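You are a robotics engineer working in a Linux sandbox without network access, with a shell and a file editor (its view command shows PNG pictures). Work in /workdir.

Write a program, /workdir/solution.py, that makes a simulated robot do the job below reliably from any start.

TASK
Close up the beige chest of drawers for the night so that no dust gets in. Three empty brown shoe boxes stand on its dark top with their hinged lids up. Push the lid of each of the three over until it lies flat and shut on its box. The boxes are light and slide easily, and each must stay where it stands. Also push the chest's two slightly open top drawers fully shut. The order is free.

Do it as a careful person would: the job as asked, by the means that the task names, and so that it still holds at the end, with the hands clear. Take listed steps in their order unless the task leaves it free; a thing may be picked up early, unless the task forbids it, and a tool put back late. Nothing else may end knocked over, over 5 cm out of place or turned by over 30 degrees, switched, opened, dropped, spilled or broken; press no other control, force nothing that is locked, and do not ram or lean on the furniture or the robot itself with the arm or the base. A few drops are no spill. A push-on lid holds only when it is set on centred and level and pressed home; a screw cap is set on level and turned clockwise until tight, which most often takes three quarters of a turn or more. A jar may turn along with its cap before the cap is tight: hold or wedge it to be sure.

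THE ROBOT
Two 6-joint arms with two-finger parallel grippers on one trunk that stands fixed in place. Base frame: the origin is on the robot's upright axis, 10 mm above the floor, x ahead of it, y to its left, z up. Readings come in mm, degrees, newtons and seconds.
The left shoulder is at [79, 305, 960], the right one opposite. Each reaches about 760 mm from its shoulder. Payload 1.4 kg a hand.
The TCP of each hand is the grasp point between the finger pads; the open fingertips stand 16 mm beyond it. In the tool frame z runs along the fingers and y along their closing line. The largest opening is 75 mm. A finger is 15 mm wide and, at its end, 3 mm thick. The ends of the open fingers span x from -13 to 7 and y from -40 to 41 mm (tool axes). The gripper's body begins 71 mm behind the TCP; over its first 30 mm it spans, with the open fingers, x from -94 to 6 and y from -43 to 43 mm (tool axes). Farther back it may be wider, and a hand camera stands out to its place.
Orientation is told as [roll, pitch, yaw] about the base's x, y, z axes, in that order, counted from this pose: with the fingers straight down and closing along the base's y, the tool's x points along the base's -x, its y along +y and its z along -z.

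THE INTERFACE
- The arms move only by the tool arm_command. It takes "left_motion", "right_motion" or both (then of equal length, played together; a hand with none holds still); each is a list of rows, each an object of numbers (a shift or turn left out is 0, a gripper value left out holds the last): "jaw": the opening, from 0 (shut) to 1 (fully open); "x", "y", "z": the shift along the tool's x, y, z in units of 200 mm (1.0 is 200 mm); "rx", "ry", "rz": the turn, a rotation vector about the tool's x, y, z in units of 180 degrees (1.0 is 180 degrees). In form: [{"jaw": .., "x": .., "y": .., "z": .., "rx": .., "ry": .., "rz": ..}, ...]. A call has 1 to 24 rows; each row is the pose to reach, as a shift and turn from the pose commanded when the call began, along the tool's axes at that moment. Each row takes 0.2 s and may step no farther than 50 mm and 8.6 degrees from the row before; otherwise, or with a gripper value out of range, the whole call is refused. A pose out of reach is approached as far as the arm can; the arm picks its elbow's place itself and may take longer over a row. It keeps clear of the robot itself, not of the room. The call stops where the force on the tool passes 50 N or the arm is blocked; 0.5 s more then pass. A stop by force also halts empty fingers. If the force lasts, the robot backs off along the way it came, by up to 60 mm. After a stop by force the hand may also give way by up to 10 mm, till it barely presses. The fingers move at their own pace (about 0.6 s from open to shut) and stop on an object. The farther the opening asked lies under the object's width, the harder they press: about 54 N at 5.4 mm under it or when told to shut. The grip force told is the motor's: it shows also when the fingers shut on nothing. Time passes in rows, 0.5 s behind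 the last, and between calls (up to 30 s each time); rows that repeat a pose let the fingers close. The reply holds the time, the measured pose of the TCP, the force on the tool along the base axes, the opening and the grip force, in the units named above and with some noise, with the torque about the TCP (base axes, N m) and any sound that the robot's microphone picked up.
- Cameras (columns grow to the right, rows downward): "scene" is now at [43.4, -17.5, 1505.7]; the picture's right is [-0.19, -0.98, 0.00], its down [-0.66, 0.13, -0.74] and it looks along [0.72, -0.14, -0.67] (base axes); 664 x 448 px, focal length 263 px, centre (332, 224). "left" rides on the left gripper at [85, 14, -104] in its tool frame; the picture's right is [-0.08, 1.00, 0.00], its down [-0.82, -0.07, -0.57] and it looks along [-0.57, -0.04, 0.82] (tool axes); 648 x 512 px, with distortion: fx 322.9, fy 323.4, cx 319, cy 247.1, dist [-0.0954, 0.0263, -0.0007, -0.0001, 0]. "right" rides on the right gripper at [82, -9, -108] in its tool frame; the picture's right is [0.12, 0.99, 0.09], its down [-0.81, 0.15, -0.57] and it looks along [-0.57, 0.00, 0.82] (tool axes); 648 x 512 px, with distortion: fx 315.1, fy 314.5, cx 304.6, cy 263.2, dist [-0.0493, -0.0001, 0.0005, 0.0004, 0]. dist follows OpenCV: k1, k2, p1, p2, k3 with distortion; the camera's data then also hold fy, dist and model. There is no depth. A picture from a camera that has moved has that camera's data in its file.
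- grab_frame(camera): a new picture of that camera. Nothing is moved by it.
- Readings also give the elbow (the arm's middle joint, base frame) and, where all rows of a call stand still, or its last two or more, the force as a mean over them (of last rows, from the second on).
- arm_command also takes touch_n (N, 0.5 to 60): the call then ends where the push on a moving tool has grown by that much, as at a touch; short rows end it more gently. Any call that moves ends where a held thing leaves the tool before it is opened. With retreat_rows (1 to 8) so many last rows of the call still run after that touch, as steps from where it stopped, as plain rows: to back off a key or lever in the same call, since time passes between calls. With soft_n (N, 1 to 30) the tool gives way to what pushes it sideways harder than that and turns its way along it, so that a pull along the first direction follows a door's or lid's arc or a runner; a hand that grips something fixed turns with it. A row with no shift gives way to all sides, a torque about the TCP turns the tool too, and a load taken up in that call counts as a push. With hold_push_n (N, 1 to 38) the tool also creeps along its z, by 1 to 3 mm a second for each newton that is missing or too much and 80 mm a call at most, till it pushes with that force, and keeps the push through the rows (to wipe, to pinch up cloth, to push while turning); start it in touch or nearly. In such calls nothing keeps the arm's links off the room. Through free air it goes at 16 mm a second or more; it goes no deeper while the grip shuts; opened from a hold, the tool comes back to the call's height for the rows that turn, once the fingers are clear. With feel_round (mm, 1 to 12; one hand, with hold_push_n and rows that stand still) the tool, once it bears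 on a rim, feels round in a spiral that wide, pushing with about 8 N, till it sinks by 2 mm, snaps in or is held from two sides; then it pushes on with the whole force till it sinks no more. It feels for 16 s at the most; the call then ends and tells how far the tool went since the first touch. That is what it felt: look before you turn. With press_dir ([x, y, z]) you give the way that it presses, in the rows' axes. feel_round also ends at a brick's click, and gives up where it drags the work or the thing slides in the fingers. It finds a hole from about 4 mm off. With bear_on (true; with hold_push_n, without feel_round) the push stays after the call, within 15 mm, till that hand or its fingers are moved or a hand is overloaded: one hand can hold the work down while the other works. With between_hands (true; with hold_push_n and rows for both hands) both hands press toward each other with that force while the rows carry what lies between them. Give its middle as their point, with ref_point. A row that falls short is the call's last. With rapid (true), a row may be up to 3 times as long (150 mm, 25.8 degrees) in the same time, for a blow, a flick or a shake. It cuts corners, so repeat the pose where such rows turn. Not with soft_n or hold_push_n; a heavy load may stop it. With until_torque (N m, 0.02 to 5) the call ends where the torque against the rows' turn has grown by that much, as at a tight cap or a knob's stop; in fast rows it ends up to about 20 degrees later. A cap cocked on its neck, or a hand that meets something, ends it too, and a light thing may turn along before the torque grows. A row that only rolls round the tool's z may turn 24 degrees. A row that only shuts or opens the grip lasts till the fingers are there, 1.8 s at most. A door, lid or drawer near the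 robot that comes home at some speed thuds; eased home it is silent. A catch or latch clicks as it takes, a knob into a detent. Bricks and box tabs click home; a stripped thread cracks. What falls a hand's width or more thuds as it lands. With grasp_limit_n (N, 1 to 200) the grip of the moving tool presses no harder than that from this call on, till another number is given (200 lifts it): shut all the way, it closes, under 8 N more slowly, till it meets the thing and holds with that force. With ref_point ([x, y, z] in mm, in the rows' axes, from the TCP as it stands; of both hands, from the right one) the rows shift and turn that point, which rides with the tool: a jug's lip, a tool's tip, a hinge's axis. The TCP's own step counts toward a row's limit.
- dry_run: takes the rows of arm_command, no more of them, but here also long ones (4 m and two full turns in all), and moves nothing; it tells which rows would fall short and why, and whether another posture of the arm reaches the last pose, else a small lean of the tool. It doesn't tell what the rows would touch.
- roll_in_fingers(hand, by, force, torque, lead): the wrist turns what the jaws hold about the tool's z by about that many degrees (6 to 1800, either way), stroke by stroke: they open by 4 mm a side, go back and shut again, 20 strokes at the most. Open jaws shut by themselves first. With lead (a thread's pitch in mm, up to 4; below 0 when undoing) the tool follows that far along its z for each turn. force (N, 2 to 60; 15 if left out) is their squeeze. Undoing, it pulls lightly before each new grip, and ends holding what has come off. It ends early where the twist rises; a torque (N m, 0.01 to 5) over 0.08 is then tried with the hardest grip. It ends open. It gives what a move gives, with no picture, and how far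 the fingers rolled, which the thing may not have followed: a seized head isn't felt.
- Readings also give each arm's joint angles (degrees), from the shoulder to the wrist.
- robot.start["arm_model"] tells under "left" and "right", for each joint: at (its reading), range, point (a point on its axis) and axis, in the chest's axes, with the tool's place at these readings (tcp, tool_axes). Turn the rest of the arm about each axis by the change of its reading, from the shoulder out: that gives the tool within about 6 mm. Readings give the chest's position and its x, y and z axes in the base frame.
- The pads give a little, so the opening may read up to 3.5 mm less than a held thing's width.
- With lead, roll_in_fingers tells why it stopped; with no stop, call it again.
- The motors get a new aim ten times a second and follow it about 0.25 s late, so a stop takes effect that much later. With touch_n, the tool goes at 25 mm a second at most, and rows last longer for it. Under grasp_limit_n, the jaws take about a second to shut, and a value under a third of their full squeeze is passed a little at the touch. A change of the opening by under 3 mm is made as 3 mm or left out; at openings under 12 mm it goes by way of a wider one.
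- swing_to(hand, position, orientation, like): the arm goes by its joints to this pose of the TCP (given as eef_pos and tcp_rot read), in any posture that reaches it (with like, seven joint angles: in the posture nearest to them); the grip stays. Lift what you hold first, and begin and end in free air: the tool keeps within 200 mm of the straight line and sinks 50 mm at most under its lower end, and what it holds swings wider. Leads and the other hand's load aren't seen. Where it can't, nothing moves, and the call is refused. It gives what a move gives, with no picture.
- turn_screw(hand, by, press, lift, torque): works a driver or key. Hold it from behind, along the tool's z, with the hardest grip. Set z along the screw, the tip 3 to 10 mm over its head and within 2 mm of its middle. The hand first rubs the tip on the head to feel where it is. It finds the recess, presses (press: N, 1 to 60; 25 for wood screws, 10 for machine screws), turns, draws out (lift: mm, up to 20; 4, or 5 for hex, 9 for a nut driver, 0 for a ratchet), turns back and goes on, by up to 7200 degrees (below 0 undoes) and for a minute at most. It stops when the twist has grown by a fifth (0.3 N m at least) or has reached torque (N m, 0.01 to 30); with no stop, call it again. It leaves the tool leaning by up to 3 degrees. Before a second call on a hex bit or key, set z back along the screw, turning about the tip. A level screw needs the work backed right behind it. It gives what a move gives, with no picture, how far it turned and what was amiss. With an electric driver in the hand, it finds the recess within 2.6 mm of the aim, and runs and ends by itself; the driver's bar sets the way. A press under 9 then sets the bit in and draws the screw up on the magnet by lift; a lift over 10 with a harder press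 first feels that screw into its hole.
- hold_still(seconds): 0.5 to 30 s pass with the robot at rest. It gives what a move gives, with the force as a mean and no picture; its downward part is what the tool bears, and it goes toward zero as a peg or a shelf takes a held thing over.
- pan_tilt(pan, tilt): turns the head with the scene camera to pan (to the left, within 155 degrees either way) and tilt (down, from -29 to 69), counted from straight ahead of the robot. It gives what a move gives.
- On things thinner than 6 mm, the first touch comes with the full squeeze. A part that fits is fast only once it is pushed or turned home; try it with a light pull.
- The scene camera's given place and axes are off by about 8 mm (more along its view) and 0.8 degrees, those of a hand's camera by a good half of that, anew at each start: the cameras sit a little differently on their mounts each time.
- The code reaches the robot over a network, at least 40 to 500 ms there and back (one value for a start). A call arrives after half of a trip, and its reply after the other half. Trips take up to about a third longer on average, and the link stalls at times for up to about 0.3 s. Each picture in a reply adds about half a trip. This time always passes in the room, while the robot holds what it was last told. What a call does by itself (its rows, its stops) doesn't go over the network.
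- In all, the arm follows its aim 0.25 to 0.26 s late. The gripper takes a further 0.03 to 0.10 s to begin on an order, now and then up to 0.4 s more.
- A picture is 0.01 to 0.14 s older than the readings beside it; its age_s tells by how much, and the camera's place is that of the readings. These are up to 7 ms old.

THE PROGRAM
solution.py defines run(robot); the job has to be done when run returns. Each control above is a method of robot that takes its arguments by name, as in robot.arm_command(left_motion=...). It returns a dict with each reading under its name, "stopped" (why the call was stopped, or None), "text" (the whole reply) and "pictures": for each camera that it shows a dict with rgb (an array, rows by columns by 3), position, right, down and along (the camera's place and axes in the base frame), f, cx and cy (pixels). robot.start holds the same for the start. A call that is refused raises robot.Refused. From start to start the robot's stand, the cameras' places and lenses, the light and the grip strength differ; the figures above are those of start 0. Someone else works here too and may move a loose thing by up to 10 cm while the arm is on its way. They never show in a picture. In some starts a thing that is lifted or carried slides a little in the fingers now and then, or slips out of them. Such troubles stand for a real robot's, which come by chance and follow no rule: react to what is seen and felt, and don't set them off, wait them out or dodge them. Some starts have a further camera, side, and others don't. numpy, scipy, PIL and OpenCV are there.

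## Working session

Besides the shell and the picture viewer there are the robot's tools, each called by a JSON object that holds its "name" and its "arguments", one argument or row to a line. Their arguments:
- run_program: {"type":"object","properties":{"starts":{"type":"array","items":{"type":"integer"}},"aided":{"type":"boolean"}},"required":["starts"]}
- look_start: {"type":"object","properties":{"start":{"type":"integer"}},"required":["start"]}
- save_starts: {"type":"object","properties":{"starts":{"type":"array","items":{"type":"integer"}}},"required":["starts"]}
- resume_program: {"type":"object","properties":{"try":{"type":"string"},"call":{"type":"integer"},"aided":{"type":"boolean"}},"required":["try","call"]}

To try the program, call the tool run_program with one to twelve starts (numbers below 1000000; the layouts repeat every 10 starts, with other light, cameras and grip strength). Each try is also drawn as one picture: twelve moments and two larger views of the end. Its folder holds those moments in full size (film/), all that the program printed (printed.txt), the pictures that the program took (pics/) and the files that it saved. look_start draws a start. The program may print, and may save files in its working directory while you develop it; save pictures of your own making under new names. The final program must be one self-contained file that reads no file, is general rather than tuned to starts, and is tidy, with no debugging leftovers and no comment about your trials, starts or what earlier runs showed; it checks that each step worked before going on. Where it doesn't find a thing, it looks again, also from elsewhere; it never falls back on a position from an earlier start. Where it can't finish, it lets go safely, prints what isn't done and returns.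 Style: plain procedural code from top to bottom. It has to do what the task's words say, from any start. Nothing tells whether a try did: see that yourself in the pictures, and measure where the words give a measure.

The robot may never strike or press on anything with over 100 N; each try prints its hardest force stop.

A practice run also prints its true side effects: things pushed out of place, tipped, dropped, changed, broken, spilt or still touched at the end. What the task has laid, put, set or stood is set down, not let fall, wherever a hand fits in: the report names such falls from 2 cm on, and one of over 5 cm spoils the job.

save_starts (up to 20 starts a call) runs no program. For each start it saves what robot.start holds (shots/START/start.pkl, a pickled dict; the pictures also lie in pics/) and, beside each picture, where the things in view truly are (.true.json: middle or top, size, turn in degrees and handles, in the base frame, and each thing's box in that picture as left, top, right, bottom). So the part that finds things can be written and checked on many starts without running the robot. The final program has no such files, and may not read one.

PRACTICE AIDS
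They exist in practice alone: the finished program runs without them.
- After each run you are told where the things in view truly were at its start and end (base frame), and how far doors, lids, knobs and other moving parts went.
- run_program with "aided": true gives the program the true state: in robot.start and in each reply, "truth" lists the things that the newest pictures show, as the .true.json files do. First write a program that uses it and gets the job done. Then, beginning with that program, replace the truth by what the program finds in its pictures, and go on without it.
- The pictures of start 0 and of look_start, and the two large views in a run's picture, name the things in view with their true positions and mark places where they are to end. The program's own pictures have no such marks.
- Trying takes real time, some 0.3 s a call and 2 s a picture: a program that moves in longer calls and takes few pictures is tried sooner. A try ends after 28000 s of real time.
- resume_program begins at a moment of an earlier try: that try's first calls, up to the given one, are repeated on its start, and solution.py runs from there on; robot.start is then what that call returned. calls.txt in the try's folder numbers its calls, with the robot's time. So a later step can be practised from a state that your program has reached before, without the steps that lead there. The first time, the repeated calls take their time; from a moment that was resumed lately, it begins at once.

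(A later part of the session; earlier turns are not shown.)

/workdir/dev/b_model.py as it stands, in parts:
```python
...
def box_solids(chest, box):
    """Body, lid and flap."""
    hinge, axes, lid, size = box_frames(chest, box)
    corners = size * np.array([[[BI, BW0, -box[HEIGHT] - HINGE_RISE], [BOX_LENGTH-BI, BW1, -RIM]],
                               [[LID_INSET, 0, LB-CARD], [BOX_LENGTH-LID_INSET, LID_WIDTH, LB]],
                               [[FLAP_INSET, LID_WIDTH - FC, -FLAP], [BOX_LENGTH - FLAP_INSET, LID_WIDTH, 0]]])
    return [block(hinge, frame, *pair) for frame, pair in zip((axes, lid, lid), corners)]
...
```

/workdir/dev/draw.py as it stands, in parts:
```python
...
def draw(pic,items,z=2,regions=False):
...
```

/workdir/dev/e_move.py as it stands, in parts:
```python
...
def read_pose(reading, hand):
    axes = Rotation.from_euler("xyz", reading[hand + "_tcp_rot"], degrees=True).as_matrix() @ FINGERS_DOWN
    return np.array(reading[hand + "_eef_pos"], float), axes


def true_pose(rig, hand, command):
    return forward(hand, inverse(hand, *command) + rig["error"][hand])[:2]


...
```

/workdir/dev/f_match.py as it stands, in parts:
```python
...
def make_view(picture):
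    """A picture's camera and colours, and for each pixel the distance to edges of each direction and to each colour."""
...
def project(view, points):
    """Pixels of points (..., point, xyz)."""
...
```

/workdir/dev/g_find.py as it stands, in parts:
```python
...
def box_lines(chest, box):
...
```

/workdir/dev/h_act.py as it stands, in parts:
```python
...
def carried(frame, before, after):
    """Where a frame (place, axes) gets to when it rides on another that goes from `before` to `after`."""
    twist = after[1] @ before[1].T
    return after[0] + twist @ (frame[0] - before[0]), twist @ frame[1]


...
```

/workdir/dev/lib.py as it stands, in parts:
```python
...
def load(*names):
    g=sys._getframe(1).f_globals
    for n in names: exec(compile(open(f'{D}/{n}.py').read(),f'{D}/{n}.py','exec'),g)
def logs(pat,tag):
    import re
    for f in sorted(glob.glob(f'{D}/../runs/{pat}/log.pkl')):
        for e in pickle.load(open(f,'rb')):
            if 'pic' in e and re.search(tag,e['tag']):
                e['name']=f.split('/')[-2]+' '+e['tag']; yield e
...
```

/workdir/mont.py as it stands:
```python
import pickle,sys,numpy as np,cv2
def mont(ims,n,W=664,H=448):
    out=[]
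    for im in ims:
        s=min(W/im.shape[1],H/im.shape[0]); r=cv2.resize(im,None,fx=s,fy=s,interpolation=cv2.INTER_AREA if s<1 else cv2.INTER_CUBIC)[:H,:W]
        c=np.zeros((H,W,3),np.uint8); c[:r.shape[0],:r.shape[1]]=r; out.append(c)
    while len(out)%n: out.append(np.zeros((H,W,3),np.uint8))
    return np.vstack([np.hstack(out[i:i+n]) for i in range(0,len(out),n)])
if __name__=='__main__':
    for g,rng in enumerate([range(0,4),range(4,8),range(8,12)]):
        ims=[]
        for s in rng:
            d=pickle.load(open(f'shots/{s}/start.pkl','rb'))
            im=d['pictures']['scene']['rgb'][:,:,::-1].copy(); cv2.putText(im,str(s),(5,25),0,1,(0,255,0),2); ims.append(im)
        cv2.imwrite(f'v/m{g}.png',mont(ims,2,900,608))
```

{"name": "run_program", "arguments": {
  "starts": [11,6],
  "aided": true
}}

```text
start 11: the program ran to its end; ended at 298 s after 145 calls; force stops 0; side effects: open box was pushed out of place; picture: runs/011_start11/film.png
truly, at the start (base frame, mm): size thirty-five praia box lid middle [610.0, 347.0, 1176.0], turned to 97.0 degrees (shut 0.0, open 165.0); size thirty-seven praia box lid middle [581.0, 21.0, 1192.0], turned to 87.6 degrees (shut 0.0, open 165.0); size thirty-six praia box lid middle [569.0, 92.0, 1177.0], turned to 96.0 degrees (shut 0.0, open 165.0); insole chest second column first drawer middle [557.0, -43.0, 796.0], slid to 57.3 (shut 0.0, open 401.0); insole chest first column first drawer middle [612.0, 419.0, 796.0], slid to 57.3 (shut 0.0, open 401.0); shoe box middle [591.0, 195.0, 1010.0], turned 168.0 degrees; shoe box middle [620.0, 453.0, 1010.0], turned 174.0 degrees; soda crystals tub middle [583.0, -324.0, 1018.0], turned 29.0 degrees; lid middle [583.0, -324.0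, 1077.0], turned 29.0 degrees; insole middle [578.0, 308.0, 743.0], turned 172.0 degrees; insole chest third column first drawer middle [558.0, -513.0, 796.0], slid to 0.0 (shut 0.0, open 401.0); insole middle [592.0, 422.0, 743.0], turned 172.0 degrees; insole middle [550.0, 73.0, 743.0], turned 174.0 degrees; shoe box middle [564.0, -65.0, 1017.0], turned -11.0 degrees
truly, at the end (base frame, mm): size thirty-five praia box lid middle [628.0, 467.0, 1060.0], turned to -0.0 degrees (shut 0.0, open 165.0); size thirty-seven praia box lid middle [556.0, -79.0, 1075.0], turned to -0.0 degrees (shut 0.0, open 165.0); size thirty-six praia box lid middle [551.0, 249.0, 1060.0], turned to -0.0 degrees (shut 0.0, open 165.0); insole chest second column first drawer middle [614.0, -50.0, 796.0], slid to -0.0 (shut 0.0, open 401.0); insole chest first column first drawer middle [669.0, 413.0, 796.0], slid to -0.0 (shut 0.0, open 401.0); shoe last middle [-346.0, 482.0, 1022.0], turned -97.0 degrees; shoe last middle [-346.0, 484.0, 1112.0], turned 83.0 degrees; shoe last middle [-346.0, 482.0, 1201.0], turned -97.0 degrees
truly, parts that move: size thirty-five praia box lid turns from 0 (shut) to 165 (open) degrees: 97 at the start, -0 to 97 on the way, -0 at the end; size thirty-seven praia box lid turns from 0 (shut) to 165 (open) degrees: 87.6 at the start, -0 to 87.6 on the way, -0 at the end; size thirty-six praia box lid turns from 0 (shut) to 165 (open) degrees: 96 at the start, -0 to 96 on the way, -0 at the end; insole chest second column first drawer slides from 0 (shut) to 401 (open) mm: 57.3 at the start, -0 to 57.3 on the way, -0 at the end; insole chest first column first drawer slides from 0 (shut) to 401 (open) mm: 57.3 at the start, -0 to 57.3 on the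 way, -0 at the end; insole chest third column first drawer slides from 0 (shut) to 401 (open) mm: 0 at the start, 0 to 0 on the way, 0 at the end; insole chest first column second drawer slides from 0 (shut) to 401 (open) mm: 0 at the start, 0 to 0 on the way, 0 at the end; insole chest second column second drawer slides from 0 (shut) to 401 (open) mm: 0 at the start, 0 to 0 on the way, 0 at the end
END [-0. -0.] [-0. -0. -0.] moved [ 5.6 58.9  6.7]

start 6: the program ran to its end; ended at 295 s after 142 calls; force stops 0; side effects: none; picture: runs/011_start6/film.png
truly, at the start (base frame, mm): size thirty-five praia box lid middle [548.0, 464.0, 1143.0], turned to 87.1 degrees (shut 0.0, open 165.0); size thirty-seven praia box lid middle [552.0, 93.0, 1156.0], turned to 79.9 degrees (shut 0.0, open 165.0); size thirty-six praia box lid middle [553.0, 193.0, 1143.0], turned to 85.5 degrees (shut 0.0, open 165.0); insole chest second column first drawer middle [559.0, 55.0, 775.0], slid to 55.4 (shut 0.0, open 388.0); insole chest first column first drawer middle [544.0, 506.0, 775.0], slid to 55.4 (shut 0.0, open 388.0); shoe box middle [542.0, 548.0, 982.0], turned -176.0 degrees; insole chest third column first drawer middle [629.0, -393.0, 775.0], slid to 0.0 (shut 0.0, open 388.0); insole middle [542.0, -56.0, 724.0], turned -175.0 degrees; shoe box middle [551.0, 274.0, 982.0], turned -178.0 degrees; shoe box middle [561.0, 23.0, 989.0], turned 8.0 degrees; insole middle [524.0, 505.0, 724.0], turned -179.0 degrees; insole middle [528.0, 394.0, 724.0], turned -179.0 degrees; insole middle [521.0, 616.0, 724.0], turned -177.0 degrees; insole middle [539.0, 55.0, 724.0], turned -177.0 degrees
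truly, at the end (base frame, mm): size thirty-five praia box lid middle [549.0, 563.0, 1030.0], turned to -0.0 degrees (shut 0.0, open 165.0); size thirty-seven praia box lid middle [567.0, 11.0, 1045.0], turned to -0.0 degrees (shut 0.0, open 165.0); size thirty-six praia box lid middle [569.0, 280.0, 1030.0], turned to -0.0 degrees (shut 0.0, open 165.0); insole chest second column first drawer middle [614.0, 57.0, 775.0], slid to -0.0 (shut 0.0, open 388.0); insole chest first column first drawer middle [599.0, 507.0, 775.0], slid to -0.0 (shut 0.0, open 388.0)
truly, parts that move: size thirty-five praia box lid turns from 0 (shut) to 165 (open) degrees: 87.1 at the start, -0 to 87.1 on the way, -0 at the end; size thirty-seven praia box lid turns from 0 (shut) to 165 (open) degrees: 79.9 at the start, -0 to 80.1 on the way, -0 at the end; size thirty-six praia box lid turns from 0 (shut) to 165 (open) degrees: 85.5 at the start, -0 to 85.6 on the way, -0 at the end; insole chest second column first drawer slides from 0 (shut) to 388 (open) mm: 55.4 at the start, -0 to 55.4 on the way, -0 at the end; insole chest first column first drawer slides from 0 (shut) to 388 (open) mm: 55.4 at the start, -0 to 55.4 on the way, -0 at the end; insole chest third column first drawer slides from 0 (shut) to 388 (open) mm: 0 at the start, 0 to 0 on the way, 0 at the end; insole chest first column second drawer slides from 0 (shut) to 388 (open) mm: 0 at the start, 0 to 0 on the way, 0 at the end; insole chest second column second drawer slides from 0 (shut) to 388 (open) mm: 0 at the start, 0 to 0 on the way, 0 at the end
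END [-0. -0.] [-0. -0. -0.] moved [ 8.2 22.1  5.8]
```

```bash
cd /workdir; cat runs/011_start11/trace.txt
```

```text
 look (array([57.6, 57.7]), array([97.5, 96.4, 88.2])) true (array([57.3, 57.3]), array([97. , 96. , 87.6]))
shut_drawer 0 0 t 15 out 57.3
   mv out 57.3 gap 0.0 F [ 0.1  1.9 -1.1] lag [-1.4  3.7 -2.3] [ 0.6  0.2 -0.3  0.8  0.2  1.2]
   mv out 20.8 gap 0.0 F [-19.1   1.1   4.7] lag [-17.4   1.3  -3.9] [ 2.7 -0.6  1.8  1.7 -3.4  1.1]
   mv out 8.2 gap 0.0 F [-16.6   2.2  -2.3] lag [-22.9  -5.2 -26.9] [ 2.4  0.9  2.7  5.1 -3.4  1.4]
   ! arm_command None thud
   mv out -0.0 gap 0.0 F [-23.9   1.4  -0.6] lag [-27.7  -3.9 -30. ] [ 3.   0.5  3.5  5.4 -3.7  2.3]
   mv out -0.0 gap 0.0 F [-34.7   1.    1.8] lag [-36.1  -2.2 -32.2] [ 4.2  0.5  4.5  4.8 -5.5  2.6]
   mv out -0.0 gap 0.0 F [ 3.1  0.7 -3.7] lag [ 2.9  1.7 -0.8] [-0.4  0.6 -0.4 -0.7  0.6 -0.9]
= shut_drawer 0 left out -0.0
 look (array([-0. , 57.7]), array([97.4, 96.4, 88.2])) true (array([-0. , 57.3]), array([97. , 96. , 87.6]))
shut_drawer 1 0 t 44 out 57.3
   mv out 57.3 gap 0.0 F [-2.3  2.4  3.4] lag [-0.4 -1.1  1.3] [-0.2 -0.2 -0.2  0.4  0.1 -0.4]
   mv out 27.0 gap 0.0 F [-25.6   4.2   6. ] lag [-21.7   2.8  -2.7] [-3.5 -1.6  2.6  1.5  3.7 -0.5]
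   mv out 20.1 gap 0.0 F [-26.6   4.    1.9] lag [-33.1   7.9 -46.9] [-3.6  0.8  4.3  7.9  1.2 -1.3]
   mv out 12.4 gap 0.0 F [-25.5   5.6  -0.4] lag [-33.5   7.7 -48.7] [-3.4  0.4  4.1  9.   1.1 -2. ]
   mv out 4.7 gap 0.0 F [-27.7   4.8   4.5] lag [-34.6   7.  -51.2] [-3.6  0.7  4.3  8.8  1.5 -1.9]
   ! arm_command None thud
   mv out -0.0 gap 0.0 F [-29.5   6.2   3.1] lag [-37.7   6.8 -53. ] [-3.9  0.4  4.8  8.9  1.7 -2.1]
   mv out -0.0 gap 0.0 F [-35.8   8.6   3.1] lag [-43.    6.9 -54.7] [-4.6 -0.   5.6  8.9  2.4 -2.5]
   mv out -0.0 gap 0.0 F [ 2.3 -2.6 -2.9] lag [ 1.4 -3.8 -0.6] [ 0.1  0.7 -0.4 -0.7 -0.4  0.5]
= shut_drawer 1 left out -0.0
 look (array([-0. , -0.5]), array([97.5, 96.5, 88.2])) true (array([-0., -0.]), array([97. , 96. , 87.6]))
tip_lid 0 0 t 83 near [0. 0.] yaw 0.0 lid 97.0
   mv near [0. 0.] yaw 0.0 lid 97.0 gap 0.0 F [2.1 1.1 3.5] lag [-1.   1.6 -1. ] [ 0.2 -0.  -0.1  0.4  0.4 -0.4]
   mv near [0. 0.] yaw 0.0 lid 97.0 gap 66.0 F [0.7 1.  1.5] lag [-1.1  1.7 -1.1] [ 0.2 -0.  -0.1  0.4  0.4 -0.4]
  sight True [212.   97.2] err [ 2.6 -0.6 -1.3  0.7 -1.3 -5. ] moved [-5.4  6.  10.9]
   mv near [0. 0.] yaw 0.0 lid 97.0 gap 66.0 F [0.5 0.9 2. ] lag [-2.5  0.3  1. ] [ 0.1 -0.6 -0.   0.7  0.1  0.4]
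  sight True [84.  96.6] err [ 2.3 -2.7 -1.7  2.8 -1.5 -4.6] moved [-7.8 -5.4  7.1]
  watch [-0.1 -0.1] [ 0.  97.5] [96. 93.] | true near [0. 0.] yaw 0.0 lid 97.0
   mv near [0. 0.] yaw 0.0 lid 97.0 gap 28.3 F [-2.8  0.  -1.5] lag [-2.9  0.1 -4.7] [ 0.3 -0.4  0.5  0.9 -0.5  0.4]
   mv near [0. 0.] yaw 0.0 lid 97.0 gap 28.3 F [-3.8  0.3 -3.9] lag [-3.7  0.  -4.3] [ 0.2 -0.6  0.7  0.7 -0.4  0.2]
   mv near [-0.7 -5.9] yaw 1.1 lid 97.0 gap 6.7 F [-3.4  0.4 -2.6] lag [-3.   0.  -3.1] [ 0.2 -0.5  0.5  0.7 -0.2  0.1]
   mv near [1.  6.8] yaw -4.7 lid 77.4 gap 6.7 F [-3.5 -2.2 -1.1] lag [-1.9 -0.7  1. ] [-0.1 -0.6  0.4 -0.  -0.   0.8]
  watch [1.8 6.1] [-4.5 77.7] [79.  90.7] | true near [1.  6.8] yaw -4.7 lid 77.4
   mv near [-1.7  5.9] yaw -5.3 lid 54.0 gap 6.7 F [-2.  -1.7  0.1] lag [-1.7 -1.8  2.6] [-0.2 -0.8  0.1  0.6  0.3  0.6]
  watch [-0.5  4.9] [-4.8 54.6] [78. 95.] | true near [-1.7  5.9] yaw -5.3 lid 54.0
   mv near [-0.9  5.6] yaw -4.7 lid 37.0 gap 7.0 F [ 1.1 -0.6  3.2] lag [ 0.7 -2.   3.3] [-0.4 -0.4 -0.4  0.6  0.3  1.1]
  watch [0.4 4.6] [-4.3 37.9] [72.  93.2] | true near [-0.9  5.6] yaw -4.7 lid 37.0
   mv near [-2.1  5. ] yaw -4.1 lid 25.3 gap 7.0 F [-2.5 -2.5  1.3] lag [-0.1 -0.5  4. ] [-0.  -0.4 -0.6  0.9 -0.2  0.8]
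  watch [0.1 6.6] [-4.  26.1] [71.  95.3] | true near [-2.1  5. ] yaw -4.1 lid 25.3
   mv near [-3.2  5.7] yaw -4.0 lid 18.0 gap 7.0 F [ 0.3 -0.4  2. ] lag [-0.6 -0.2  4.3] [ 0.  -0.6 -0.4  0.7 -0.1  1. ]
  watch [0.6 7.7] [-3.9 18.5] [67.  93.3] | true near [-3.2  5.7] yaw -4.0 lid 18.0
   mv near [-3.2  8.3] yaw -4.7 lid 17.5 gap 19.7 F [ 0.7  1.  -1.3] lag [0.6 0.9 0.4] [ 0.1  0.4 -0.1 -0.8 -0.2 -0.3]
   mv near [-3.2  8.3] yaw -4.7 lid 17.5 gap 19.7 F [ 3.5  2.1 -0.4] lag [ 2.4  1.7 -0.1] [-0.1  0.6 -0.5 -0.   0.2  0.1]
= tip_lid 0 left near [-3.2  8.3] yaw -4.7 lid 17.5
 look (array([ 0.1, -0.5]), array([18.1, 96.6, 88.1])) true (array([-0., -0.]), array([17.5, 96. , 87.6]))
press_lid 0 0 t 123 near [-3.2  8.3] yaw -4.7 lid 17.5
   mv near [-3.2  8.3] yaw -4.7 lid 17.5 gap 0.0 F [ 3.1 -0.1  0.7] lag [-4.8 -1.2  0.8] [-0.1 -1.2  1.3  0.1  0.6 -0.2]
   ! arm_command None thud
   mv near [-3.2  8.3] yaw -4.7 lid -0.0 gap 0.0 F [-2.1 -1.3  3.8] lag [13.2  7.3 42.9] [ 0.2 -1.4 -1.8 -4.8 -0.5  0.2]
   mv near [-3.2  8.3] yaw -4.7 lid -0.0 gap 0.0 F [-6.7 -3.8  2.7] lag [19.6  9.1 60.3] [ 0.3 -2.8 -1.8 -7.  -1.   0.4]
   mv near [-3.2  8.3] yaw -4.7 lid -0.0 gap 0.0 F [8.8 3.9 4.5] lag [ 2.9  0.  -6.9] [-0.3  0.8 -0.3  0.3  0.6  0.5]
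= press_lid 0 left near [-3.2  8.3] yaw -4.7 lid -0.0
 look (array([-0. , -0.5]), array([ 0.7, 96.6, 88.2])) true (array([-0., -0.]), array([-0. , 96. , 87.6]))
tip_lid 1 0 t 148 near [0. 0.] yaw 0.0 lid 96.0
   mv near [0. 0.] yaw 0.0 lid 96.0 gap 0.0 F [ 2.  -0.4  2.7] lag [-0.9  0.7 -1.3] [ 0.1  0.  -0.2  0.7 -0.2  0.1]
   mv near [0. 0.] yaw 0.0 lid 96.0 gap 66.0 F [ 0.7 -0.4  1.6] lag [-0.9  1.4 -2.1] [ 0.2 -0.2  0.3  0.3 -0.3  0.2]
  sight True [139.   87.9] err [-2.3 -0.2 -3.5  3.8  2.5 -5.8] moved [ -5.7 -17.7  -0.2]
   mv near [0. 0.] yaw 0.0 lid 96.0 gap 66.0 F [ 1.4 -0.7  2.1] lag [-0.7 -2.4  0.7] [-0.7  0.4 -0.7  0.7  1.  -0.5]
  sight True [89.  97.4] err [-3.9 -1.4 -3.1  3.4  4.6 -4.6] moved [-6.3  1.3  4.8]
  watch [-0.4  0.3] [-0.1 96.7] [84.  89.1] | true near [0. 0.] yaw 0.0 lid 96.0
   mv near [0. 0.] yaw 0.0 lid 96.0 gap 28.1 F [-3.3  0.9 -2.7] lag [-2.5  0.6 -3.9] [-0.4 -0.4  0.6  0.4  0.6  0.4]
   mv near [0. 0.] yaw 0.0 lid 96.0 gap 28.1 F [-2.6  0.9 -2. ] lag [-3.4  1.5 -5.7] [-0.3 -0.5  1.   0.3  0.4  0.6]
   mv near [ 0.4 12.7] yaw -1.8 lid 95.9 gap 6.2 F [-2.6  0.   0. ] lag [-2.4  0.6 -1.7] [-0.3 -0.4  0.8 -0.4  0.4  0.1]
   mv near [-1.6 24.3] yaw -4.2 lid 77.9 gap 6.2 F [-0.8 -0.9 -1.3] lag [ 1.6 -1.3 -0.9] [-0.2  0.5 -0.4  0.2  0.3  0.6]
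  watch [-1.6 24.4] [-4.1 78.5] [73.  90.6] | true near [-1.6 24.3] yaw -4.2 lid 77.9
   mv near [-10.1  16.3] yaw -4.2 lid 48.4 gap 6.5 F [ 0.2 -0.8 -1.6] lag [ 0.7 -0.3 -6.1] [-0.1  0.4 -0.2  1.1  0.   0.8]
  watch [-9.2 16.7] [-3.9 50.3] [86.  96.1] | true near [-10.1  16.3] yaw -4.2 lid 48.4
   mv near [-15.2  19. ] yaw -3.6 lid 34.1 gap 6.5 F [ 1.8 -0.6  3.6] lag [-0.5 -1.  -2.4] [-0.3 -0.2 -0.3  1.4  0.3  0.8]
  watch [-12.7  20.2] [-3.7 37.3] [52.  87.3] | true near [-15.1  20.4] yaw -4.2 lid 34.0
   mv near [-18.9  22.3] yaw -3.6 lid 23.5 gap 6.5 F [-0.2  0.1  1.9] lag [-0.9 -0.7 -2.7] [-0.1 -0.2 -0.   1.  -0.1  0.8]
  watch [-16.1  22.3] [-3.3 24.8] [60.  91.3] | true near [-18.9  22.3] yaw -3.6 lid 23.5
   mv near [-18.4  24.5] yaw -3.6 lid 17.6 gap 6.5 F [-0.9 -0.7  2.9] lag [ 0.5 -0.9 -1.8] [-0.2 -0.1 -0.5  1.5  0.   0.9]
  watch [-15.6  24.1] [-3.2 18.8] [56.  88.6] | true near [-18.4  24.5] yaw -3.6 lid 17.6
   mv near [-19.2  25.6] yaw -4.2 lid 17.3 gap 20.4 F [ 2.  -0.4 -1.5] lag [ 0.3  0.2 -5.6] [ 0.1  0.6  0.4 -0.2 -0.1 -0.3]
   mv near [-58.8  20.2] yaw -2.9 lid 17.5 gap 20.4 F [ 2.1 -1.6 -0.2] lag [ 0.2 -1.7  3.2] [-0.7 -0.2 -0.2 -0.   0.9 -0.2]
= tip_lid 1 left near [-58.8  20.2] yaw -2.9 lid 17.5
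 look (array([-0.2, -0.6]), array([-1.2,  3.8, 88.1])) true (array([-0., -0.]), array([-0. ,  3. , 87.6]))
press_lid 1 0 t 188 near [-67.1  47.7] yaw -7.8 lid 3.0
   mv near [-67.1  47.7] yaw -7.8 lid 3.0 gap 0.0 F [-6.7 -0.7 -5.2] lag [-4.7  1.7 -0.2] [ 0.1 -0.9  0.9  0.2  0.4 -0.2]
   ! arm_command None thud
   mv near [-64.2  48.3] yaw -7.8 lid -0.0 gap 0.0 F [ 0.2 -0.2  3.8] lag [12.6  2.1 28.3] [ 0.1 -1.3 -1.  -3.7 -0.   0.4]
   mv near [-67.9  46.5] yaw -7.8 lid -0.0 gap 0.0 F [-5.8 -1.6  2.3] lag [23.6  2.9 45.8] [ 0.2 -2.3 -1.7 -6.3 -0.5  1.2]
   mv near [-64.   47.3] yaw -7.8 lid -0.0 gap 0.0 F [-5.5 -0.8 -3.1] lag [ 0.5 -0.2  1.6] [-0.  -0.3  0.3 -0.5 -0.   0.2]
= press_lid 1 left near [-64.   47.3] yaw -7.8 lid -0.0
 look (array([-0.1, -0.5]), array([-1.2,  0.6, 88.1])) true (array([-0., -0.]), array([-0. , -0. , 87.6]))
tip_lid 2 0 t 215 near [0. 0.] yaw 0.0 lid 87.6
   mv near [0. 0.] yaw 0.0 lid 87.6 gap 0.0 F [-0.2  0.   1.4] lag [-1.9  3.2  0.1] [ 0.2 -0.9  0.6  0.2 -0.5  0.4]
   mv near [0. 0.] yaw 0.0 lid 87.6 gap 66.0 F [ 0.4 -0.1  0.8] lag [-1.9  3.3  0.1] [ 0.2 -0.8  0.5  0.3 -0.3  0.4]
  sight True [234.   95.9] err [-2.6 -1.7  0.6 -0.8  3.3 -5.3] moved [  5.4   0.1 -13.5]
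   mv near [0. 0.] yaw 0.0 lid 87.6 gap 66.0 F [-2.2  0.6  2.1] lag [-0.8 -0.4  4.2] [-0.2 -0.2 -0.9  1.1  0.3 -0.5]
  sight True [126.   97.6] err [-3.5 -1.9 -0.5 -1.1  4.  -3.9] moved [-3.3 -1.9 10.7]
  watch [0.1 0. ] [-0.  88.1] [141.   98.3] | true near [0. 0.] yaw 0.0 lid 87.6
   mv near [0. 0.] yaw 0.0 lid 87.6 gap 28.1 F [-1.6  0.5 -1.3] lag [-1.8  1.4 -0.8] [-0.2 -0.4  0.5 -0.1  0.3  0.6]
   mv near [0. 0.] yaw 0.0 lid 87.6 gap 28.1 F [-5.3  4.1 -2.4] lag [-2.9  1.7 -2.3] [-0.2 -0.6  1.  -0.3  0.2  0.5]
   mv near [ -0.1 -10.6] yaw -1.8 lid 87.6 gap 6.2 F [-2.3  0.7 -0.8] lag [-2.4  1.8 -1.4] [-0.1 -0.5  0.9 -0.3  0.1  0.5]
   mv near [ 2.2 -1.4] yaw 1.2 lid 78.1 gap 6.5 F [-4.   3.8 -3.4] lag [-1.5  0.1  0.7] [-0.  -0.4  0.3  0.1 -0.1 -0.7]
  watch [ 2.1 -0.2] [ 1.6 78.7] [110.   98.1] | true near [ 2.2 -1.4] yaw 1.2 lid 78.1
   mv near [2.4 1. ] yaw 1.8 lid 57.8 gap 6.2 F [-2.2  2.5  0.4] lag [0.3 3.2 3.9] [ 0.4 -0.7 -0.   0.4 -0.3 -0.3]
  watch [2.9 2.1] [ 2.1 58.3] [103.  96.] | true near [2.4 1. ] yaw 1.8 lid 57.8
   mv near [1.5 1.2] yaw 1.8 lid 39.7 gap 6.2 F [-2.2  3.3  0.1] lag [-0.6  3.3  3.9] [ 0.2 -0.8  0.3  0.  -0.1 -0.4]
  watch [2.  2.7] [ 2.3 40.2] [99.  97.9] | true near [1.5 1.2] yaw 1.8 lid 39.7
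   mv near [2.4 1. ] yaw 1.8 lid 25.7 gap 6.2 F [-1.5  2.2  0.2] lag [0.3 1.7 1.7] [ 0.1 -0.2  0.   0.   0.1 -0.3]
  watch [3.2 3. ] [ 2.3 26.2] [ 97. 100.] | true near [2.4 1. ] yaw 1.8 lid 25.7
   mv near [1.7 2.1] yaw 1.8 lid 21.6 gap 6.2 F [ 0.5 -0.2  2.8] lag [1.3 2.1 7. ] [ 0.3 -0.5 -0.3 -0.2 -0.1 -0.2]
  watch [3.1 3.5] [ 2.4 22.1] [82. 98.] | true near [1.7 2.1] yaw 1.8 lid 21.6
   mv near [1.7 2.1] yaw 1.8 lid 21.6 gap 19.9 F [-0.1  0.   2. ] lag [0.9 0.4 3.9] [ 0.2 -0.3 -0.4  0.5 -0.3  0.3]
   mv near [-10.6   2.9] yaw 2.4 lid 19.9 gap 19.9 F [ 2.3 -3.9  0.4] lag [ 2.2 -1.5 -3.3] [ 0.2  0.5 -0.5  1.  -0.3 -0.5]
= tip_lid 2 left near [-10.6   2.9] yaw 2.4 lid 19.9
 look (array([ 0. , -0.5]), array([-1.2,  0.6, 20.3])) true (array([-0., -0.]), array([-0. , -0. , 19.9]))
press_lid 2 0 t 262 near [-10.6   2.9] yaw 2.4 lid 19.9
   mv near [-10.6   2.9] yaw 2.4 lid 19.9 gap 0.0 F [-5.4  6.3 -6.5] lag [-4.5  0.   1.7] [-0.4 -0.4 -0.1  0.8  0.3 -0.3]
   ! arm_command None thud
   mv near [-9.7  2.7] yaw 2.4 lid -0.0 gap 0.0 F [ 4.7 -4.   6.3] lag [  8.8 -10.1  41.6] [-0.2 -1.2 -1.4 -5.2  0.3 -0.1]
   mv near [-9.7  2.7] yaw 2.4 lid -0.0 gap 0.0 F [-5.7  5.3  3.3] lag [ 15.  -14.7  66.4] [-0.1 -2.9 -1.9 -7.4  0.2 -0. ]
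   mv near [-9.7  2.7] yaw 2.4 lid -0.0 gap 0.0 F [-1.9  2.   6.3] lag [ 15.3 -15.2  68.3] [-0.2 -2.9 -2.4 -7.2  0.3 -0.1]
   mv near [-9.7  2.7] yaw 2.4 lid -0.0 gap 0.0 F [-5.5  5.4 -6. ] lag [-0.5  0.4  3.1] [-0.  -0.5  0.5 -0.6  0.1 -0.2]
= press_lid 2 left near [-9.7  2.7] yaw 2.4 lid -0.0
 look (array([-0.1, -0.5]), array([-1.2,  0.7,  1.3])) true (array([-0., -0.]), array([-0., -0., -0.]))
```

```bash
cd /workdir; cat runs/011_start6/trace.txt
```

```text
 look (array([55.8, 55.7]), array([87.7, 85.8, 80.1])) true (array([55.4, 55.4]), array([87.1, 85.5, 79.9]))
shut_drawer 0 0 t 15 out 55.4
   mv out 55.4 gap 0.0 F [-1.5  0.6  3.7] lag [-0.4  3.5  2.3] [ 0.1 -0.5 -0.2  0.1  0.5 -0.1]
   ! arm_command None thud
   mv out -0.0 gap 0.0 F [-17.5  -4.4   3.2] lag [-22.5  -1.6  -1.8] [ 3.1 -0.5  2.   1.7 -3.5  0.6]
   mv out -0.0 gap 0.0 F [-30.7  -3.1   0.2] lag [-44.4   4.6 -17.8] [ 6.3  0.9  3.   3.8 -5.3  0.4]
   mv out -0.0 gap 0.0 F [-29.9  -2.4   0.7] lag [-46.4   4.5 -18.2] [ 6.5  0.8  3.2  4.  -5.6  0.7]
   mv out -0.0 gap 0.0 F [ 2.2  1.2 -6. ] lag [ 1.8  0.5 -4. ] [-0.3  1.1 -0.2 -1.2  0.5 -0.7]
= shut_drawer 0 left out -0.0
 look (array([ 1.5, 55.8]), array([87.9, 85.8, 80.1])) true (array([-0. , 55.4]), array([87.1, 85.5, 79.9]))
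shut_drawer 1 0 t 42 out 55.4
   mv out 55.4 gap 0.0 F [0.4 1.1 2.9] lag [-1.  -4.3  2.5] [-0.2 -0.5 -0.5  0.5 -0.7 -0.3]
   ! arm_command None thud
   mv out -0.0 gap 0.0 F [-22.5   1.5   8. ] lag [-25.7  -1.1  -8.1] [-3.6 -0.9  2.5  3.3  1.8 -1.2]
   mv out -0.0 gap 0.0 F [-29.7   2.3  -1. ] lag [-44.3  -6.4 -37.9] [-5.8  1.   3.6  8.3  0.2 -2.2]
   mv out -0.0 gap 0.0 F [-29.6   1.2   1.4] lag [-46.   -6.5 -38.3] [-6.   0.9  3.7  8.5  0.5 -2.4]
   mv out -0.0 gap 0.0 F [ 0.9  0.8 -3.8] lag [ 1.1  4.  -3.9] [ 0.2  0.8  0.5 -0.9  0.6  0.3]
= shut_drawer 1 left out -0.0
 look (array([1.5, 0.6]), array([88. , 85.8, 80.1])) true (array([-0., -0.]), array([87.1, 85.5, 79.9]))
tip_lid 0 0 t 78 near [0. 0.] yaw 0.0 lid 87.1
   mv near [0. 0.] yaw 0.0 lid 87.1 gap 0.0 F [0.3 3.4 0.9] lag [-0.4  2.   0. ] [ 0.1  0.4 -0.6  0.8  0.5 -0.3]
   mv near [0. 0.] yaw 0.0 lid 87.1 gap 66.0 F [0.4 1.  1.2] lag [-0.6  1.5 -0.7] [ 0.1  0.1 -0.1  0.2  0.5 -0.3]
  sight True [202.   97.9] err [-2.6  3.8  2.9 -7.9  0.8  1.8] moved [ 19.7   3.2 -16.7]
   mv near [0. 0.] yaw 0.0 lid 87.1 gap 66.0 F [0.5 1.  0.5] lag [0.1 0.  0.3] [-0.   0.1 -0.5  0.9  0.   0.2]
  sight True [110.   85.3] err [-1.8  3.8  2.2 -6.1 -0.5  4.3] moved [-2.2  2.3 -1.4]
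  watch [ 0.  -0.3] [ 0.1 88. ] [84.  92.9] | true near [0. 0.] yaw 0.0 lid 87.1
   mv near [0. 0.] yaw 0.0 lid 87.1 gap 28.1 F [-4.9 -1.  -3.4] lag [-2.  -1.2 -6.4] [ 0.1 -0.3  0.6  0.9 -0.3  0.5]
   mv near [0. 0.] yaw 0.0 lid 87.1 gap 28.1 F [-4.  -1.1 -1.4] lag [-2.1 -0.7 -4.4] [ 0.2 -0.3  0.3  0.9 -0.4  0.3]
   mv near [0.1 2.4] yaw -0.6 lid 86.4 gap 7.2 F [-1.8 -0.9 -0.7] lag [-1.2 -0.  -2.5] [ 0.1 -0.2  0.3  0.4 -0.1  0.3]
   mv near [0.1 2.4] yaw -0.6 lid 75.1 gap 7.2 F [-2.7 -2.7  0.6] lag [-1.1 -1.8 -3.7] [-0.4 -0.5  0.7  0.5  0.7  0.7]
  watch [0.1 0.2] [ 0.  76.1] [55.  88.3] | true near [0.1 2.4] yaw -0.6 lid 75.1
   mv near [1.  1.3] yaw -0.6 lid 55.0 gap 7.3 F [-1.4 -2.   1. ] lag [-1.4 -1.4 -4.8] [-0.2 -0.5  0.6  1.   0.5  0.8]
  watch [2.2 0.2] [-0.2 54.6] [68.  95.1] | true near [1.  1.3] yaw -0.6 lid 55.0
   mv near [4.  1.1] yaw -0.6 lid 40.8 gap 7.3 F [ 0.8 -0.5 -0.5] lag [-0.5 -1.4 -3. ] [-0.2 -0.3  0.4  0.7  0.4  0.7]
  watch [6.4 1.1] [-0.  40.8] [68.  96.6] | true near [4.  1.1] yaw -0.6 lid 40.8
   mv near [6.1 1.5] yaw 0.0 lid 32.1 gap 7.3 F [ 0.9 -0.5  2.7] lag [ 0.5 -0.6  0.4] [-0.2 -0.3  0.   0.3  0.4  0.9]
  watch [11.8  2.2] [ 0.2 34.3] [52.  89.5] | true near [6.1 1.5] yaw 0.0 lid 32.1
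   mv near [7.1 2.8] yaw -0.6 lid 26.0 gap 7.3 F [-0.2 -0.4  2.2] lag [ 0.9 -0.7  0.6] [-0.3 -0.4 -0.2  0.8  0.5  0.9]
  watch [13.8  2.3] [-0.1 27.7] [44.  86.7] | true near [7.1 2.8] yaw -0.6 lid 26.0
   mv near [ 6.8 -1.2] yaw -0.6 lid 26.5 gap 20.4 F [ 1.   1.6 -1.4] lag [ 0.7 -0.  -5.3] [-0.1  0.4  0.3  0.1  0.2 -0. ]
   mv near [ 6.8 -1.2] yaw -0.6 lid 26.5 gap 20.4 F [2.5 2.8 0.5] lag [ 1.7  1.4 -2.4] [-0.3  0.2 -0.4  1.5  0.6  0.7]
= tip_lid 0 left near [ 6.8 -1.2] yaw -0.6 lid 26.5
 look (array([1.3, 0.5]), array([26.4, 85.9, 80.1])) true (array([-0., -0.]), array([26.5, 85.5, 79.9]))
press_lid 0 0 t 116 near [ 6.8 -1.2] yaw -0.6 lid 26.5
   mv near [ 6.8 -1.2] yaw -0.6 lid 26.5 gap 0.0 F [-1.6 -1.2 -0.5] lag [-4.5 -0.4  1.1] [ 0.1 -1.   1.  -0.1  0.5 -0.6]
   ! arm_command None thud
   mv near [ 6.8 -1.2] yaw -0.6 lid -0.0 gap 0.0 F [-1.1  0.4  0.1] lag [ 1.1  2.1 -0.4] [ 0.1  0.4 -0.4 -0.2 -0.1 -0.2]
   mv near [ 6.8 -1.2] yaw -0.6 lid -0.0 gap 0.0 F [0.4 1.1 7.1] lag [18.5 13.1 55.9] [ 0.2 -2.8 -2.  -5.8 -0.9  1. ]
   mv near [ 6.8 -1.2] yaw -0.6 lid -0.0 gap 0.0 F [0.8 1.3 7.7] lag [19.2 13.4 58.6] [ 0.2 -2.9 -2.2 -5.8 -0.9  1. ]
   mv near [ 6.8 -1.2] yaw -0.6 lid -0.0 gap 0.0 F [-3.3 -4.3 -5.3] lag [ 1.8  1.6 -9.2] [-0.1  0.8  0.1  0.4  0.3  0.4]
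= press_lid 0 left near [ 6.8 -1.2] yaw -0.6 lid -0.0
 look (array([1.3, 0.7]), array([ 0.1, 85.9, 80.1])) true (array([-0., -0.]), array([-0. , 85.5, 79.9]))
tip_lid 1 0 t 145 near [0. 0.] yaw 0.0 lid 85.5
   mv near [0. 0.] yaw 0.0 lid 85.5 gap 0.0 F [ 0.1  2.3 -1.7] lag [-0.9  0.4 -0.4] [ 0.1 -0.  -0.2  0.6 -0.3  0.1]
   mv near [0. 0.] yaw 0.0 lid 85.5 gap 66.1 F [-0.4 -0.1 -0.1] lag [-0.5  0.7 -0.8] [ 0.  -0.1  0.   0.2  0.   0.1]
  sight True [194.   94.5] err [ 4.3  2.8  3.8 -8.  -5.9  7.5] moved [ 8.6 18.3 -4.4]
   mv near [0. 0.] yaw 0.0 lid 85.5 gap 66.1 F [-1.2  1.2 -3. ] lag [-0.4  1.3 -1.7] [ 0.2 -0.3  0.5 -0.3 -0.2  0.1]
  sight True [198.   95.6] err [ 4.   2.1  3.  -6.  -5.8  7. ] moved [-4.9  0.7  3.3]
  watch [-1.7 -0.5] [ 0.1 85.9] [55.  87.8] | true near [0. 0.] yaw 0.0 lid 85.5
   mv near [0. 0.] yaw 0.0 lid 85.5 gap 28.1 F [-2.6  0.5 -2.8] lag [-2.8  0.8 -4.1] [-0.3 -0.2  0.4  0.9  0.4 -0.7]
   mv near [0. 0.] yaw 0.0 lid 85.5 gap 28.1 F [-3.1 -0.1 -3.4] lag [-3.   1.1 -3.6] [-0.1 -0.5  0.7  0.4  0.3 -0.4]
   mv near [  0.9 -11.6] yaw 2.3 lid 85.6 gap 6.1 F [-1.8  0.  -1.8] lag [-0.7  0.3 -0.4] [-0.1  0.  -0.2  0.5  0.3 -0.2]
   mv near [  3.9 -16. ] yaw 2.9 lid 73.9 gap 6.3 F [-0.1 -1.  -1.5] lag [ 0.6 -0.2 -0.1] [-0.4  0.3 -0.4  0.2  0.9  0.4]
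  watch [  4.5 -18.5] [ 3.7 74.4] [70. 96.] | true near [  3.9 -16. ] yaw 2.9 lid 73.9
   mv near [  9.9 -13.8] yaw 2.3 lid 56.9 gap 6.1 F [ 1.5 -0.9  0.8] lag [ 0.9 -0.6  0.7] [-0.2  0.3 -0.4  0.2  0.3  0.6]
  watch [ 10.1 -16. ] [ 3.  57.5] [75.  95.4] | true near [  9.9 -13.8] yaw 2.3 lid 56.9
   mv near [ 12.9 -13.9] yaw 2.3 lid 42.5 gap 6.1 F [-0.3  0.1  2.8] lag [-1.   0.   2.9] [-0.2 -0.5 -0.   0.1  0.5  0.4]
  watch [ 13.8 -15.1] [ 2.7 43.1] [75.  94.5] | true near [ 12.9 -13.9] yaw 2.3 lid 42.5
   mv near [ 17.8 -14.7] yaw 1.7 lid 32.3 gap 6.1 F [ 2.9 -0.3  2.7] lag [ 0.  -0.2  3.2] [-0.3 -0.4 -0.3  0.3  0.8  0.3]
  watch [ 18.8 -15.5] [ 2.3 32.8] [68.  92.8] | true near [ 17.8 -14.7] yaw 1.7 lid 32.3
   mv near [ 19.7 -14.4] yaw 1.1 lid 26.2 gap 6.1 F [2.4 0.3 3. ] lag [ 0.4 -0.3  3.2] [-0.2 -0.2 -0.5  0.5  0.2  0.5]
  watch [ 21.  -15.5] [ 1.8 26.7] [75.  93.6] | true near [ 19.7 -14.4] yaw 1.1 lid 26.1
   mv near [ 19.7 -14.4] yaw 1.1 lid 26.1 gap 20.2 F [-0.4 -0.3  0.5] lag [ 0.3 -0.   1. ] [-0.  -0.  -0.1 -0.1  0.1  0.2]
   mv near [ 19.7 -14.4] yaw 1.1 lid 26.1 gap 20.2 F [ 3.4 -1.5  1.7] lag [2.  0.  4.6] [-0.3  0.2 -0.5 -0.4  0.5 -0.3]
= tip_lid 1 left near [ 19.7 -14.4] yaw 1.1 lid 26.1
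 look (array([1.3, 0.6]), array([ 0.1, 26.3, 80.1])) true (array([-0., -0.]), array([-0. , 26.1, 79.9]))
press_lid 1 0 t 183 near [ 19.7 -14.4] yaw 1.1 lid 26.1
   mv near [ 19.7 -14.4] yaw 1.1 lid 26.1 gap 0.0 F [-4.8 -0.1 -2.3] lag [-3.5 -3.3  3.5] [-0.3 -0.8  0.3  0.2 -0.3 -0.4]
   ! arm_command None thud
   mv near [ 20.7 -14.4] yaw 1.1 lid -0.0 gap 0.0 F [ 5.7 -1.5  4. ] lag [ 5.1 -1.7  8.4] [-0.1  0.  -0.9 -0.8 -0.1  0.1]
   mv near [ 20.7 -14.4] yaw 1.1 lid -0.0 gap 0.0 F [-2.6 -1.   5.9] lag [23.6 -2.2 51. ] [-0.1 -2.4 -2.1 -6.   0.6  1. ]
   mv near [ 20.7 -14.4] yaw 1.1 lid -0.0 gap 0.0 F [-0.1 -1.   8.4] lag [23.6 -2.3 53.5] [-0.1 -2.5 -2.6 -5.4  0.6  1. ]
   mv near [ 20.7 -14.4] yaw 1.1 lid -0.0 gap 0.0 F [-4.9  0.9 -5.8] lag [-1.3 -0.8  2.1] [-0.1 -0.5  0.3 -0.2 -0.1  0. ]
= press_lid 1 left near [ 20.7 -14.4] yaw 1.1 lid -0.0
 look (array([1.2, 0.5]), array([ 0.2,  0.7, 80.1])) true (array([-0., -0.]), array([-0. , -0. , 79.9]))
tip_lid 2 0 t 214 near [0. 0.] yaw 0.0 lid 79.9
   mv near [0. 0.] yaw 0.0 lid 79.9 gap 0.0 F [-0.6 -5.8 -2.7] lag [ 0.9 -4.4 -1.9] [-0.1 -0.1  0.4  0.4 -0.7 -0.4]
   mv near [0. 0.] yaw 0.0 lid 79.9 gap 66.1 F [-0.2 -3.7 -1. ] lag [ 0.6 -3.1 -0.6] [-0.2 -0.2  0.2  0.4 -0.2 -0.2]
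  sight True [150.   91.4] err [-3.9  4.   1.8 -2.   2.2 -7.6] moved [ 26.3 -13.6 -40.6]
   mv near [0. 0.] yaw 0.0 lid 79.9 gap 66.1 F [1.4 0.2 1.4] lag [ 1.2 -1.9  6. ] [-0.3 -0.5 -0.5  0.6  0.2  0.3]
  sight True [99.  95.5] err [-3.5  4.8 -0.5  2.1  2.9 -3.7] moved [-1.3 13.2 -0.7]
  watch [-0. -0.] [-0.  80.1] [80.  95.8] | true near [0. 0.] yaw 0.0 lid 79.9
   mv near [0. 0.] yaw 0.0 lid 79.9 gap 28.1 F [-2.9 -3.7 -1.2] lag [-2.9 -1.4  0.5] [ 0.3 -0.7  0.5  0.3 -0.3  0.6]
   mv near [0. 0.] yaw 0.0 lid 79.9 gap 28.1 F [-2.6 -4.5 -2.2] lag [-2.7 -2.4  2. ] [ 0.2 -0.6  0.6 -0.4 -0.4 -0.3]
   mv near [-0.5 -5.9] yaw -1.1 lid 80.1 gap 6.1 F [-2.8 -2.8 -1.9] lag [-2.2 -1.5  0.5] [ 0.2 -0.4  0.5 -0.4 -0.4 -0.3]
   mv near [ 2.  -8.2] yaw -0.6 lid 55.9 gap 6.1 F [ 2.3  5.1 -0.7] lag [ 0.   4.  -2.8] [ 0.3  0.7 -0.5  0.4 -0.1 -0.1]
  watch [ 0.9 -8.1] [-0.4 56.1] [67.  99.2] | true near [ 2.  -8.2] yaw -0.6 lid 55.9
   mv near [ 2.  -8.2] yaw -0.6 lid 41.9 gap 6.1 F [1.3 4.  0.7] lag [-0.3  4.2 -1.5] [ 0.4  0.5 -0.7  0.5 -0.1 -0.3]
  watch [ 1.7 -7.8] [-0.6 42.3] [65.  96.2] | true near [ 2.  -8.2] yaw -0.6 lid 41.9
   mv near [ 2.  -8.2] yaw -0.6 lid 32.4 gap 6.1 F [1.4 3.3 0.8] lag [-0.8  3.1  0.5] [ 0.4  0.3 -0.6  0.2 -0.4 -0.4]
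  watch [ 2.3 -7.7] [-0.6 32.7] [64.  95.6] | true near [ 2.  -8.2] yaw -0.6 lid 32.4
   mv near [ 2.  -8.2] yaw -0.6 lid 26.3 gap 6.1 F [-1.4 -1.8 -0.3] lag [-1.4  1.9  0.9] [ 0.3 -0.  -0.2  0.1 -0.2 -0.2]
  watch [ 3.6 -4.9] [ 0.  25.8] [67.  98.2] | true near [ 2.  -8.2] yaw -0.6 lid 26.3
   mv near [ 2.  -8.2] yaw -0.6 lid 26.3 gap 20.2 F [ 1.   1.1 -0.1] lag [-1.2  1.3 -0.5] [ 0.2  0.   0.1 -0.2  0.1 -0.2]
   mv near [ 2.  -8.2] yaw -0.6 lid 25.5 gap 20.2 F [ 3.1  4.  -0.4] lag [ 3.3  1.9 -3. ] [-0.3  0.8 -0.6  0.5  0.2  0.1]
= tip_lid 2 right near [ 2.  -8.2] yaw -0.6 lid 25.5
 look (array([1.6, 0.5]), array([ 0.2,  0.5, 25.3])) true (array([-0., -0.]), array([-0. , -0. , 25.5]))
press_lid 2 0 t 258 near [ 2.  -8.2] yaw -0.6 lid 25.5
   mv near [ 2.  -8.2] yaw -0.6 lid 25.5 gap 0.0 F [-7.1  5.  -6.7] lag [-1.1  3.7  0.4] [ 0.1 -0.4  0.2  0.5  0.4 -0.5]
   ! arm_command None thud
   mv near [ 1.8 -7.2] yaw -0.6 lid -0.0 gap 0.0 F [-6.5  5.6 -2.6] lag [0.5 1.6 9.1] [ 0.2 -1.4  1.1 -1.3 -0.3 -0.3]
   mv near [ 3.7 -4.5] yaw 0.0 lid -0.0 gap 0.0 F [ 1.4 -0.6  8. ] lag [ 15.5 -10.   57.3] [ 0.  -3.2 -2.  -5.1  0.3  0.9]
   mv near [ 3.7 -4.5] yaw 0.0 lid -0.0 gap 0.0 F [ 0.6 -1.   9.7] lag [16.  -9.8 59.5] [ 0.1 -2.9 -2.8 -4.4  0.3  0.8]
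   mv near [ 3.7 -4.5] yaw 0.0 lid -0.0 gap 0.0 F [-9.   5.6 -8.1] lag [-1.   0.1  3.1] [-0.1 -0.2 -0.3  0.3  0.2  0.5]
= press_lid 2 left near [ 3.7 -4.5] yaw 0.0 lid -0.0
 look (array([1.2, 0.4]), array([ 0.1,  0.6, -0.2])) true (array([-0., -0.]), array([-0., -0., -0.]))
```

```bash
cd /workdir; cat dev/lib.py dev/draw.py dev/t_loc.py showlog.py; cat runs/011_start11/calls.txt | sed -n 70,100p | cut -c1-150
```

```text
import pickle,glob,sys,os,time
D=os.path.dirname(os.path.abspath(__file__))
def load(*names):
    g=sys._getframe(1).f_globals
    for n in names: exec(compile(open(f'{D}/{n}.py').read(),f'{D}/{n}.py','exec'),g)
def logs(pat,tag):
    import re
    for f in sorted(glob.glob(f'{D}/../runs/{pat}/log.pkl')):
        for e in pickle.load(open(f,'rb')):
            if 'pic' in e and re.search(tag,e['tag']):
                e['name']=f.split('/')[-2]+' '+e['tag']; yield e
sys.path.insert(0,D+'/..')
from mont import mont
COL=[(0,255,0),(255,0,255),(0,255,255),(255,200,0),(255,0,0),(0,0,255),(255,255,255)]
def draw(pic,items,z=2,regions=False):
    im=cv2.resize(pic['rgb'][:,:,::-1],None,fx=z,fy=z,interpolation=cv2.INTER_CUBIC)
    for view,lines,kinds,solids in items:
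        for l,k in zip(lines,kinds):
            if k>=BEIGE and not regions: continue
            n=int(np.clip(np.linalg.norm(np.diff(project(view,l),axis=0))/3,2,200))
            P=l[0]+(l[1]-l[0])*np.linspace(0,1,n)[:,None]
            for u in project(view,P)[in_sight(view,P,solids)]:
                cv2.circle(im,tuple((((u+.5)*z-.5)*16).astype(int)),12,COL[k],-1,cv2.LINE_AA,4)
    return im
def scene_model(view,w,chest=True):
    parts=[box_lines(w['chest'],b) for b in w['boxes']]
    if chest: parts.append(chest_lines(w['chest'],w['drawers'],w['drawers']>28))
    return view,np.vstack([p[0] for p in parts]),np.hstack([p[1] for p in parts]),hiding_solids(w)
np.set_printoptions(precision=2,suppress=True,linewidth=190)
from lib import *
load('a_geom','b_model','c_arm','f_match','g_find','truthw','draw','data')
for e in list(logs('010_start[06]','^lpre')):
    w=true_world(e['truth']);FLOOR=w['floor'];view=make_view(e['pic']);t=time.time()
    v=locate_camera(view,w['chest'],w['boxes'][int(e['tag'][-1])],[15]*3+[4]*3)
    print(e['name'],DEV,v and (v['place']-view['place'],Rotation.from_matrix(v['axes']@view['axes'].T).as_rotvec(degrees=True)),time.time()-t)
import sys,pickle,cv2,re
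from mont import mont
n=int(sys.argv[1]);W=int(sys.argv[2]);pat=sys.argv[3]
ims=[]
for f in sys.argv[4:]:
  for e in pickle.load(open(f+'/log.pkl','rb')):
    if 'pic' in e and re.search(pat,e['tag']):
        im=e['pic']['rgb'][:,:,::-1].copy()
        if e['cam']!='scene': im=im[::-1,::-1].copy()
        cv2.putText(im,f.split('_')[-1]+' '+e['tag'],(5,22),0,.8,(0,255,0),2); ims.append(im)
H=int(W*max(i.shape[0]/i.shape[1] for i in ims))
cv2.imwrite('v/a.png',mont(ims,n,W,H))
70 148.0 s swing_to
71 148.0 s grab_frame
72 155.5 s arm_command
73 156.6 s arm_command
74 158.0 s arm_command
75 158.1 s grab_frame
76 161.2 s arm_command
77 161.2 s grab_frame
78 162.2 s grab_frame
79 164.0 s arm_command
80 165.8 s arm_command
81 167.6 s arm_command
82 169.7 s arm_command
83 169.8 s grab_frame
84 172.2 s arm_command
85 172.5 s grab_frame
86 174.6 s arm_command
87 174.6 s grab_frame
88 176.3 s arm_command
89 176.3 s grab_frame
90 177.8 s arm_command
91 177.8 s grab_frame
92 180.1 s arm_command
93 182.1 s arm_command
94 186.7 s arm_command
95 187.7 s arm_command
96 188.5 s swing_to
97 188.5 s grab_frame
98 196.1 s arm_command
99 199.4 s arm_command
100 202.0 s arm_command
```

```bash
cd /workdir; cat > dev/t_sight.py <<'E'
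from lib import *
load('a_geom','b_model','c_arm','f_match','g_find','d_plan','e_move','h_act','draw')
ims=[]
E=list(logs(sys.argv[1],'sight|watch'))
for e,nx in zip(E,E[1:]):
    if e['tag']!='sight' or e['job'][1]!=int(sys.argv[2]): continue
    chest,box,hand,spread=e['args'];view=make_view(e['pic']);v0=dict(view)
    camera,read=(view['place'],view['axes']),read_pose(e['reading'],hand)
    rig={'error':nx['error']}
    view['place'],view['axes']=carried(camera,read,true_pose(rig,hand,e['aim'][hand]))
    S=box_solids(chest,box)
    im=draw(e['pic'],[(view,*box_lines(chest,box),S)],z=1)
    g=e['reading'][hand+'_finger_gap']/2
    P=np.array([[x,y*g,16] for x in(-13,7) for y in(-1,1)])@read[1].T+read[0]
    for u in project(v0,P): cv2.circle(im,tuple(np.rint(u).astype(int)),2,(0,0,255),-1)
    ims.append(im[::-1,::-1])
cv2.imwrite('v/a.png',mont(ims,2,648,512))
E
python dev/t_sight.py '011_*' 1
```

```text
(no output)
```

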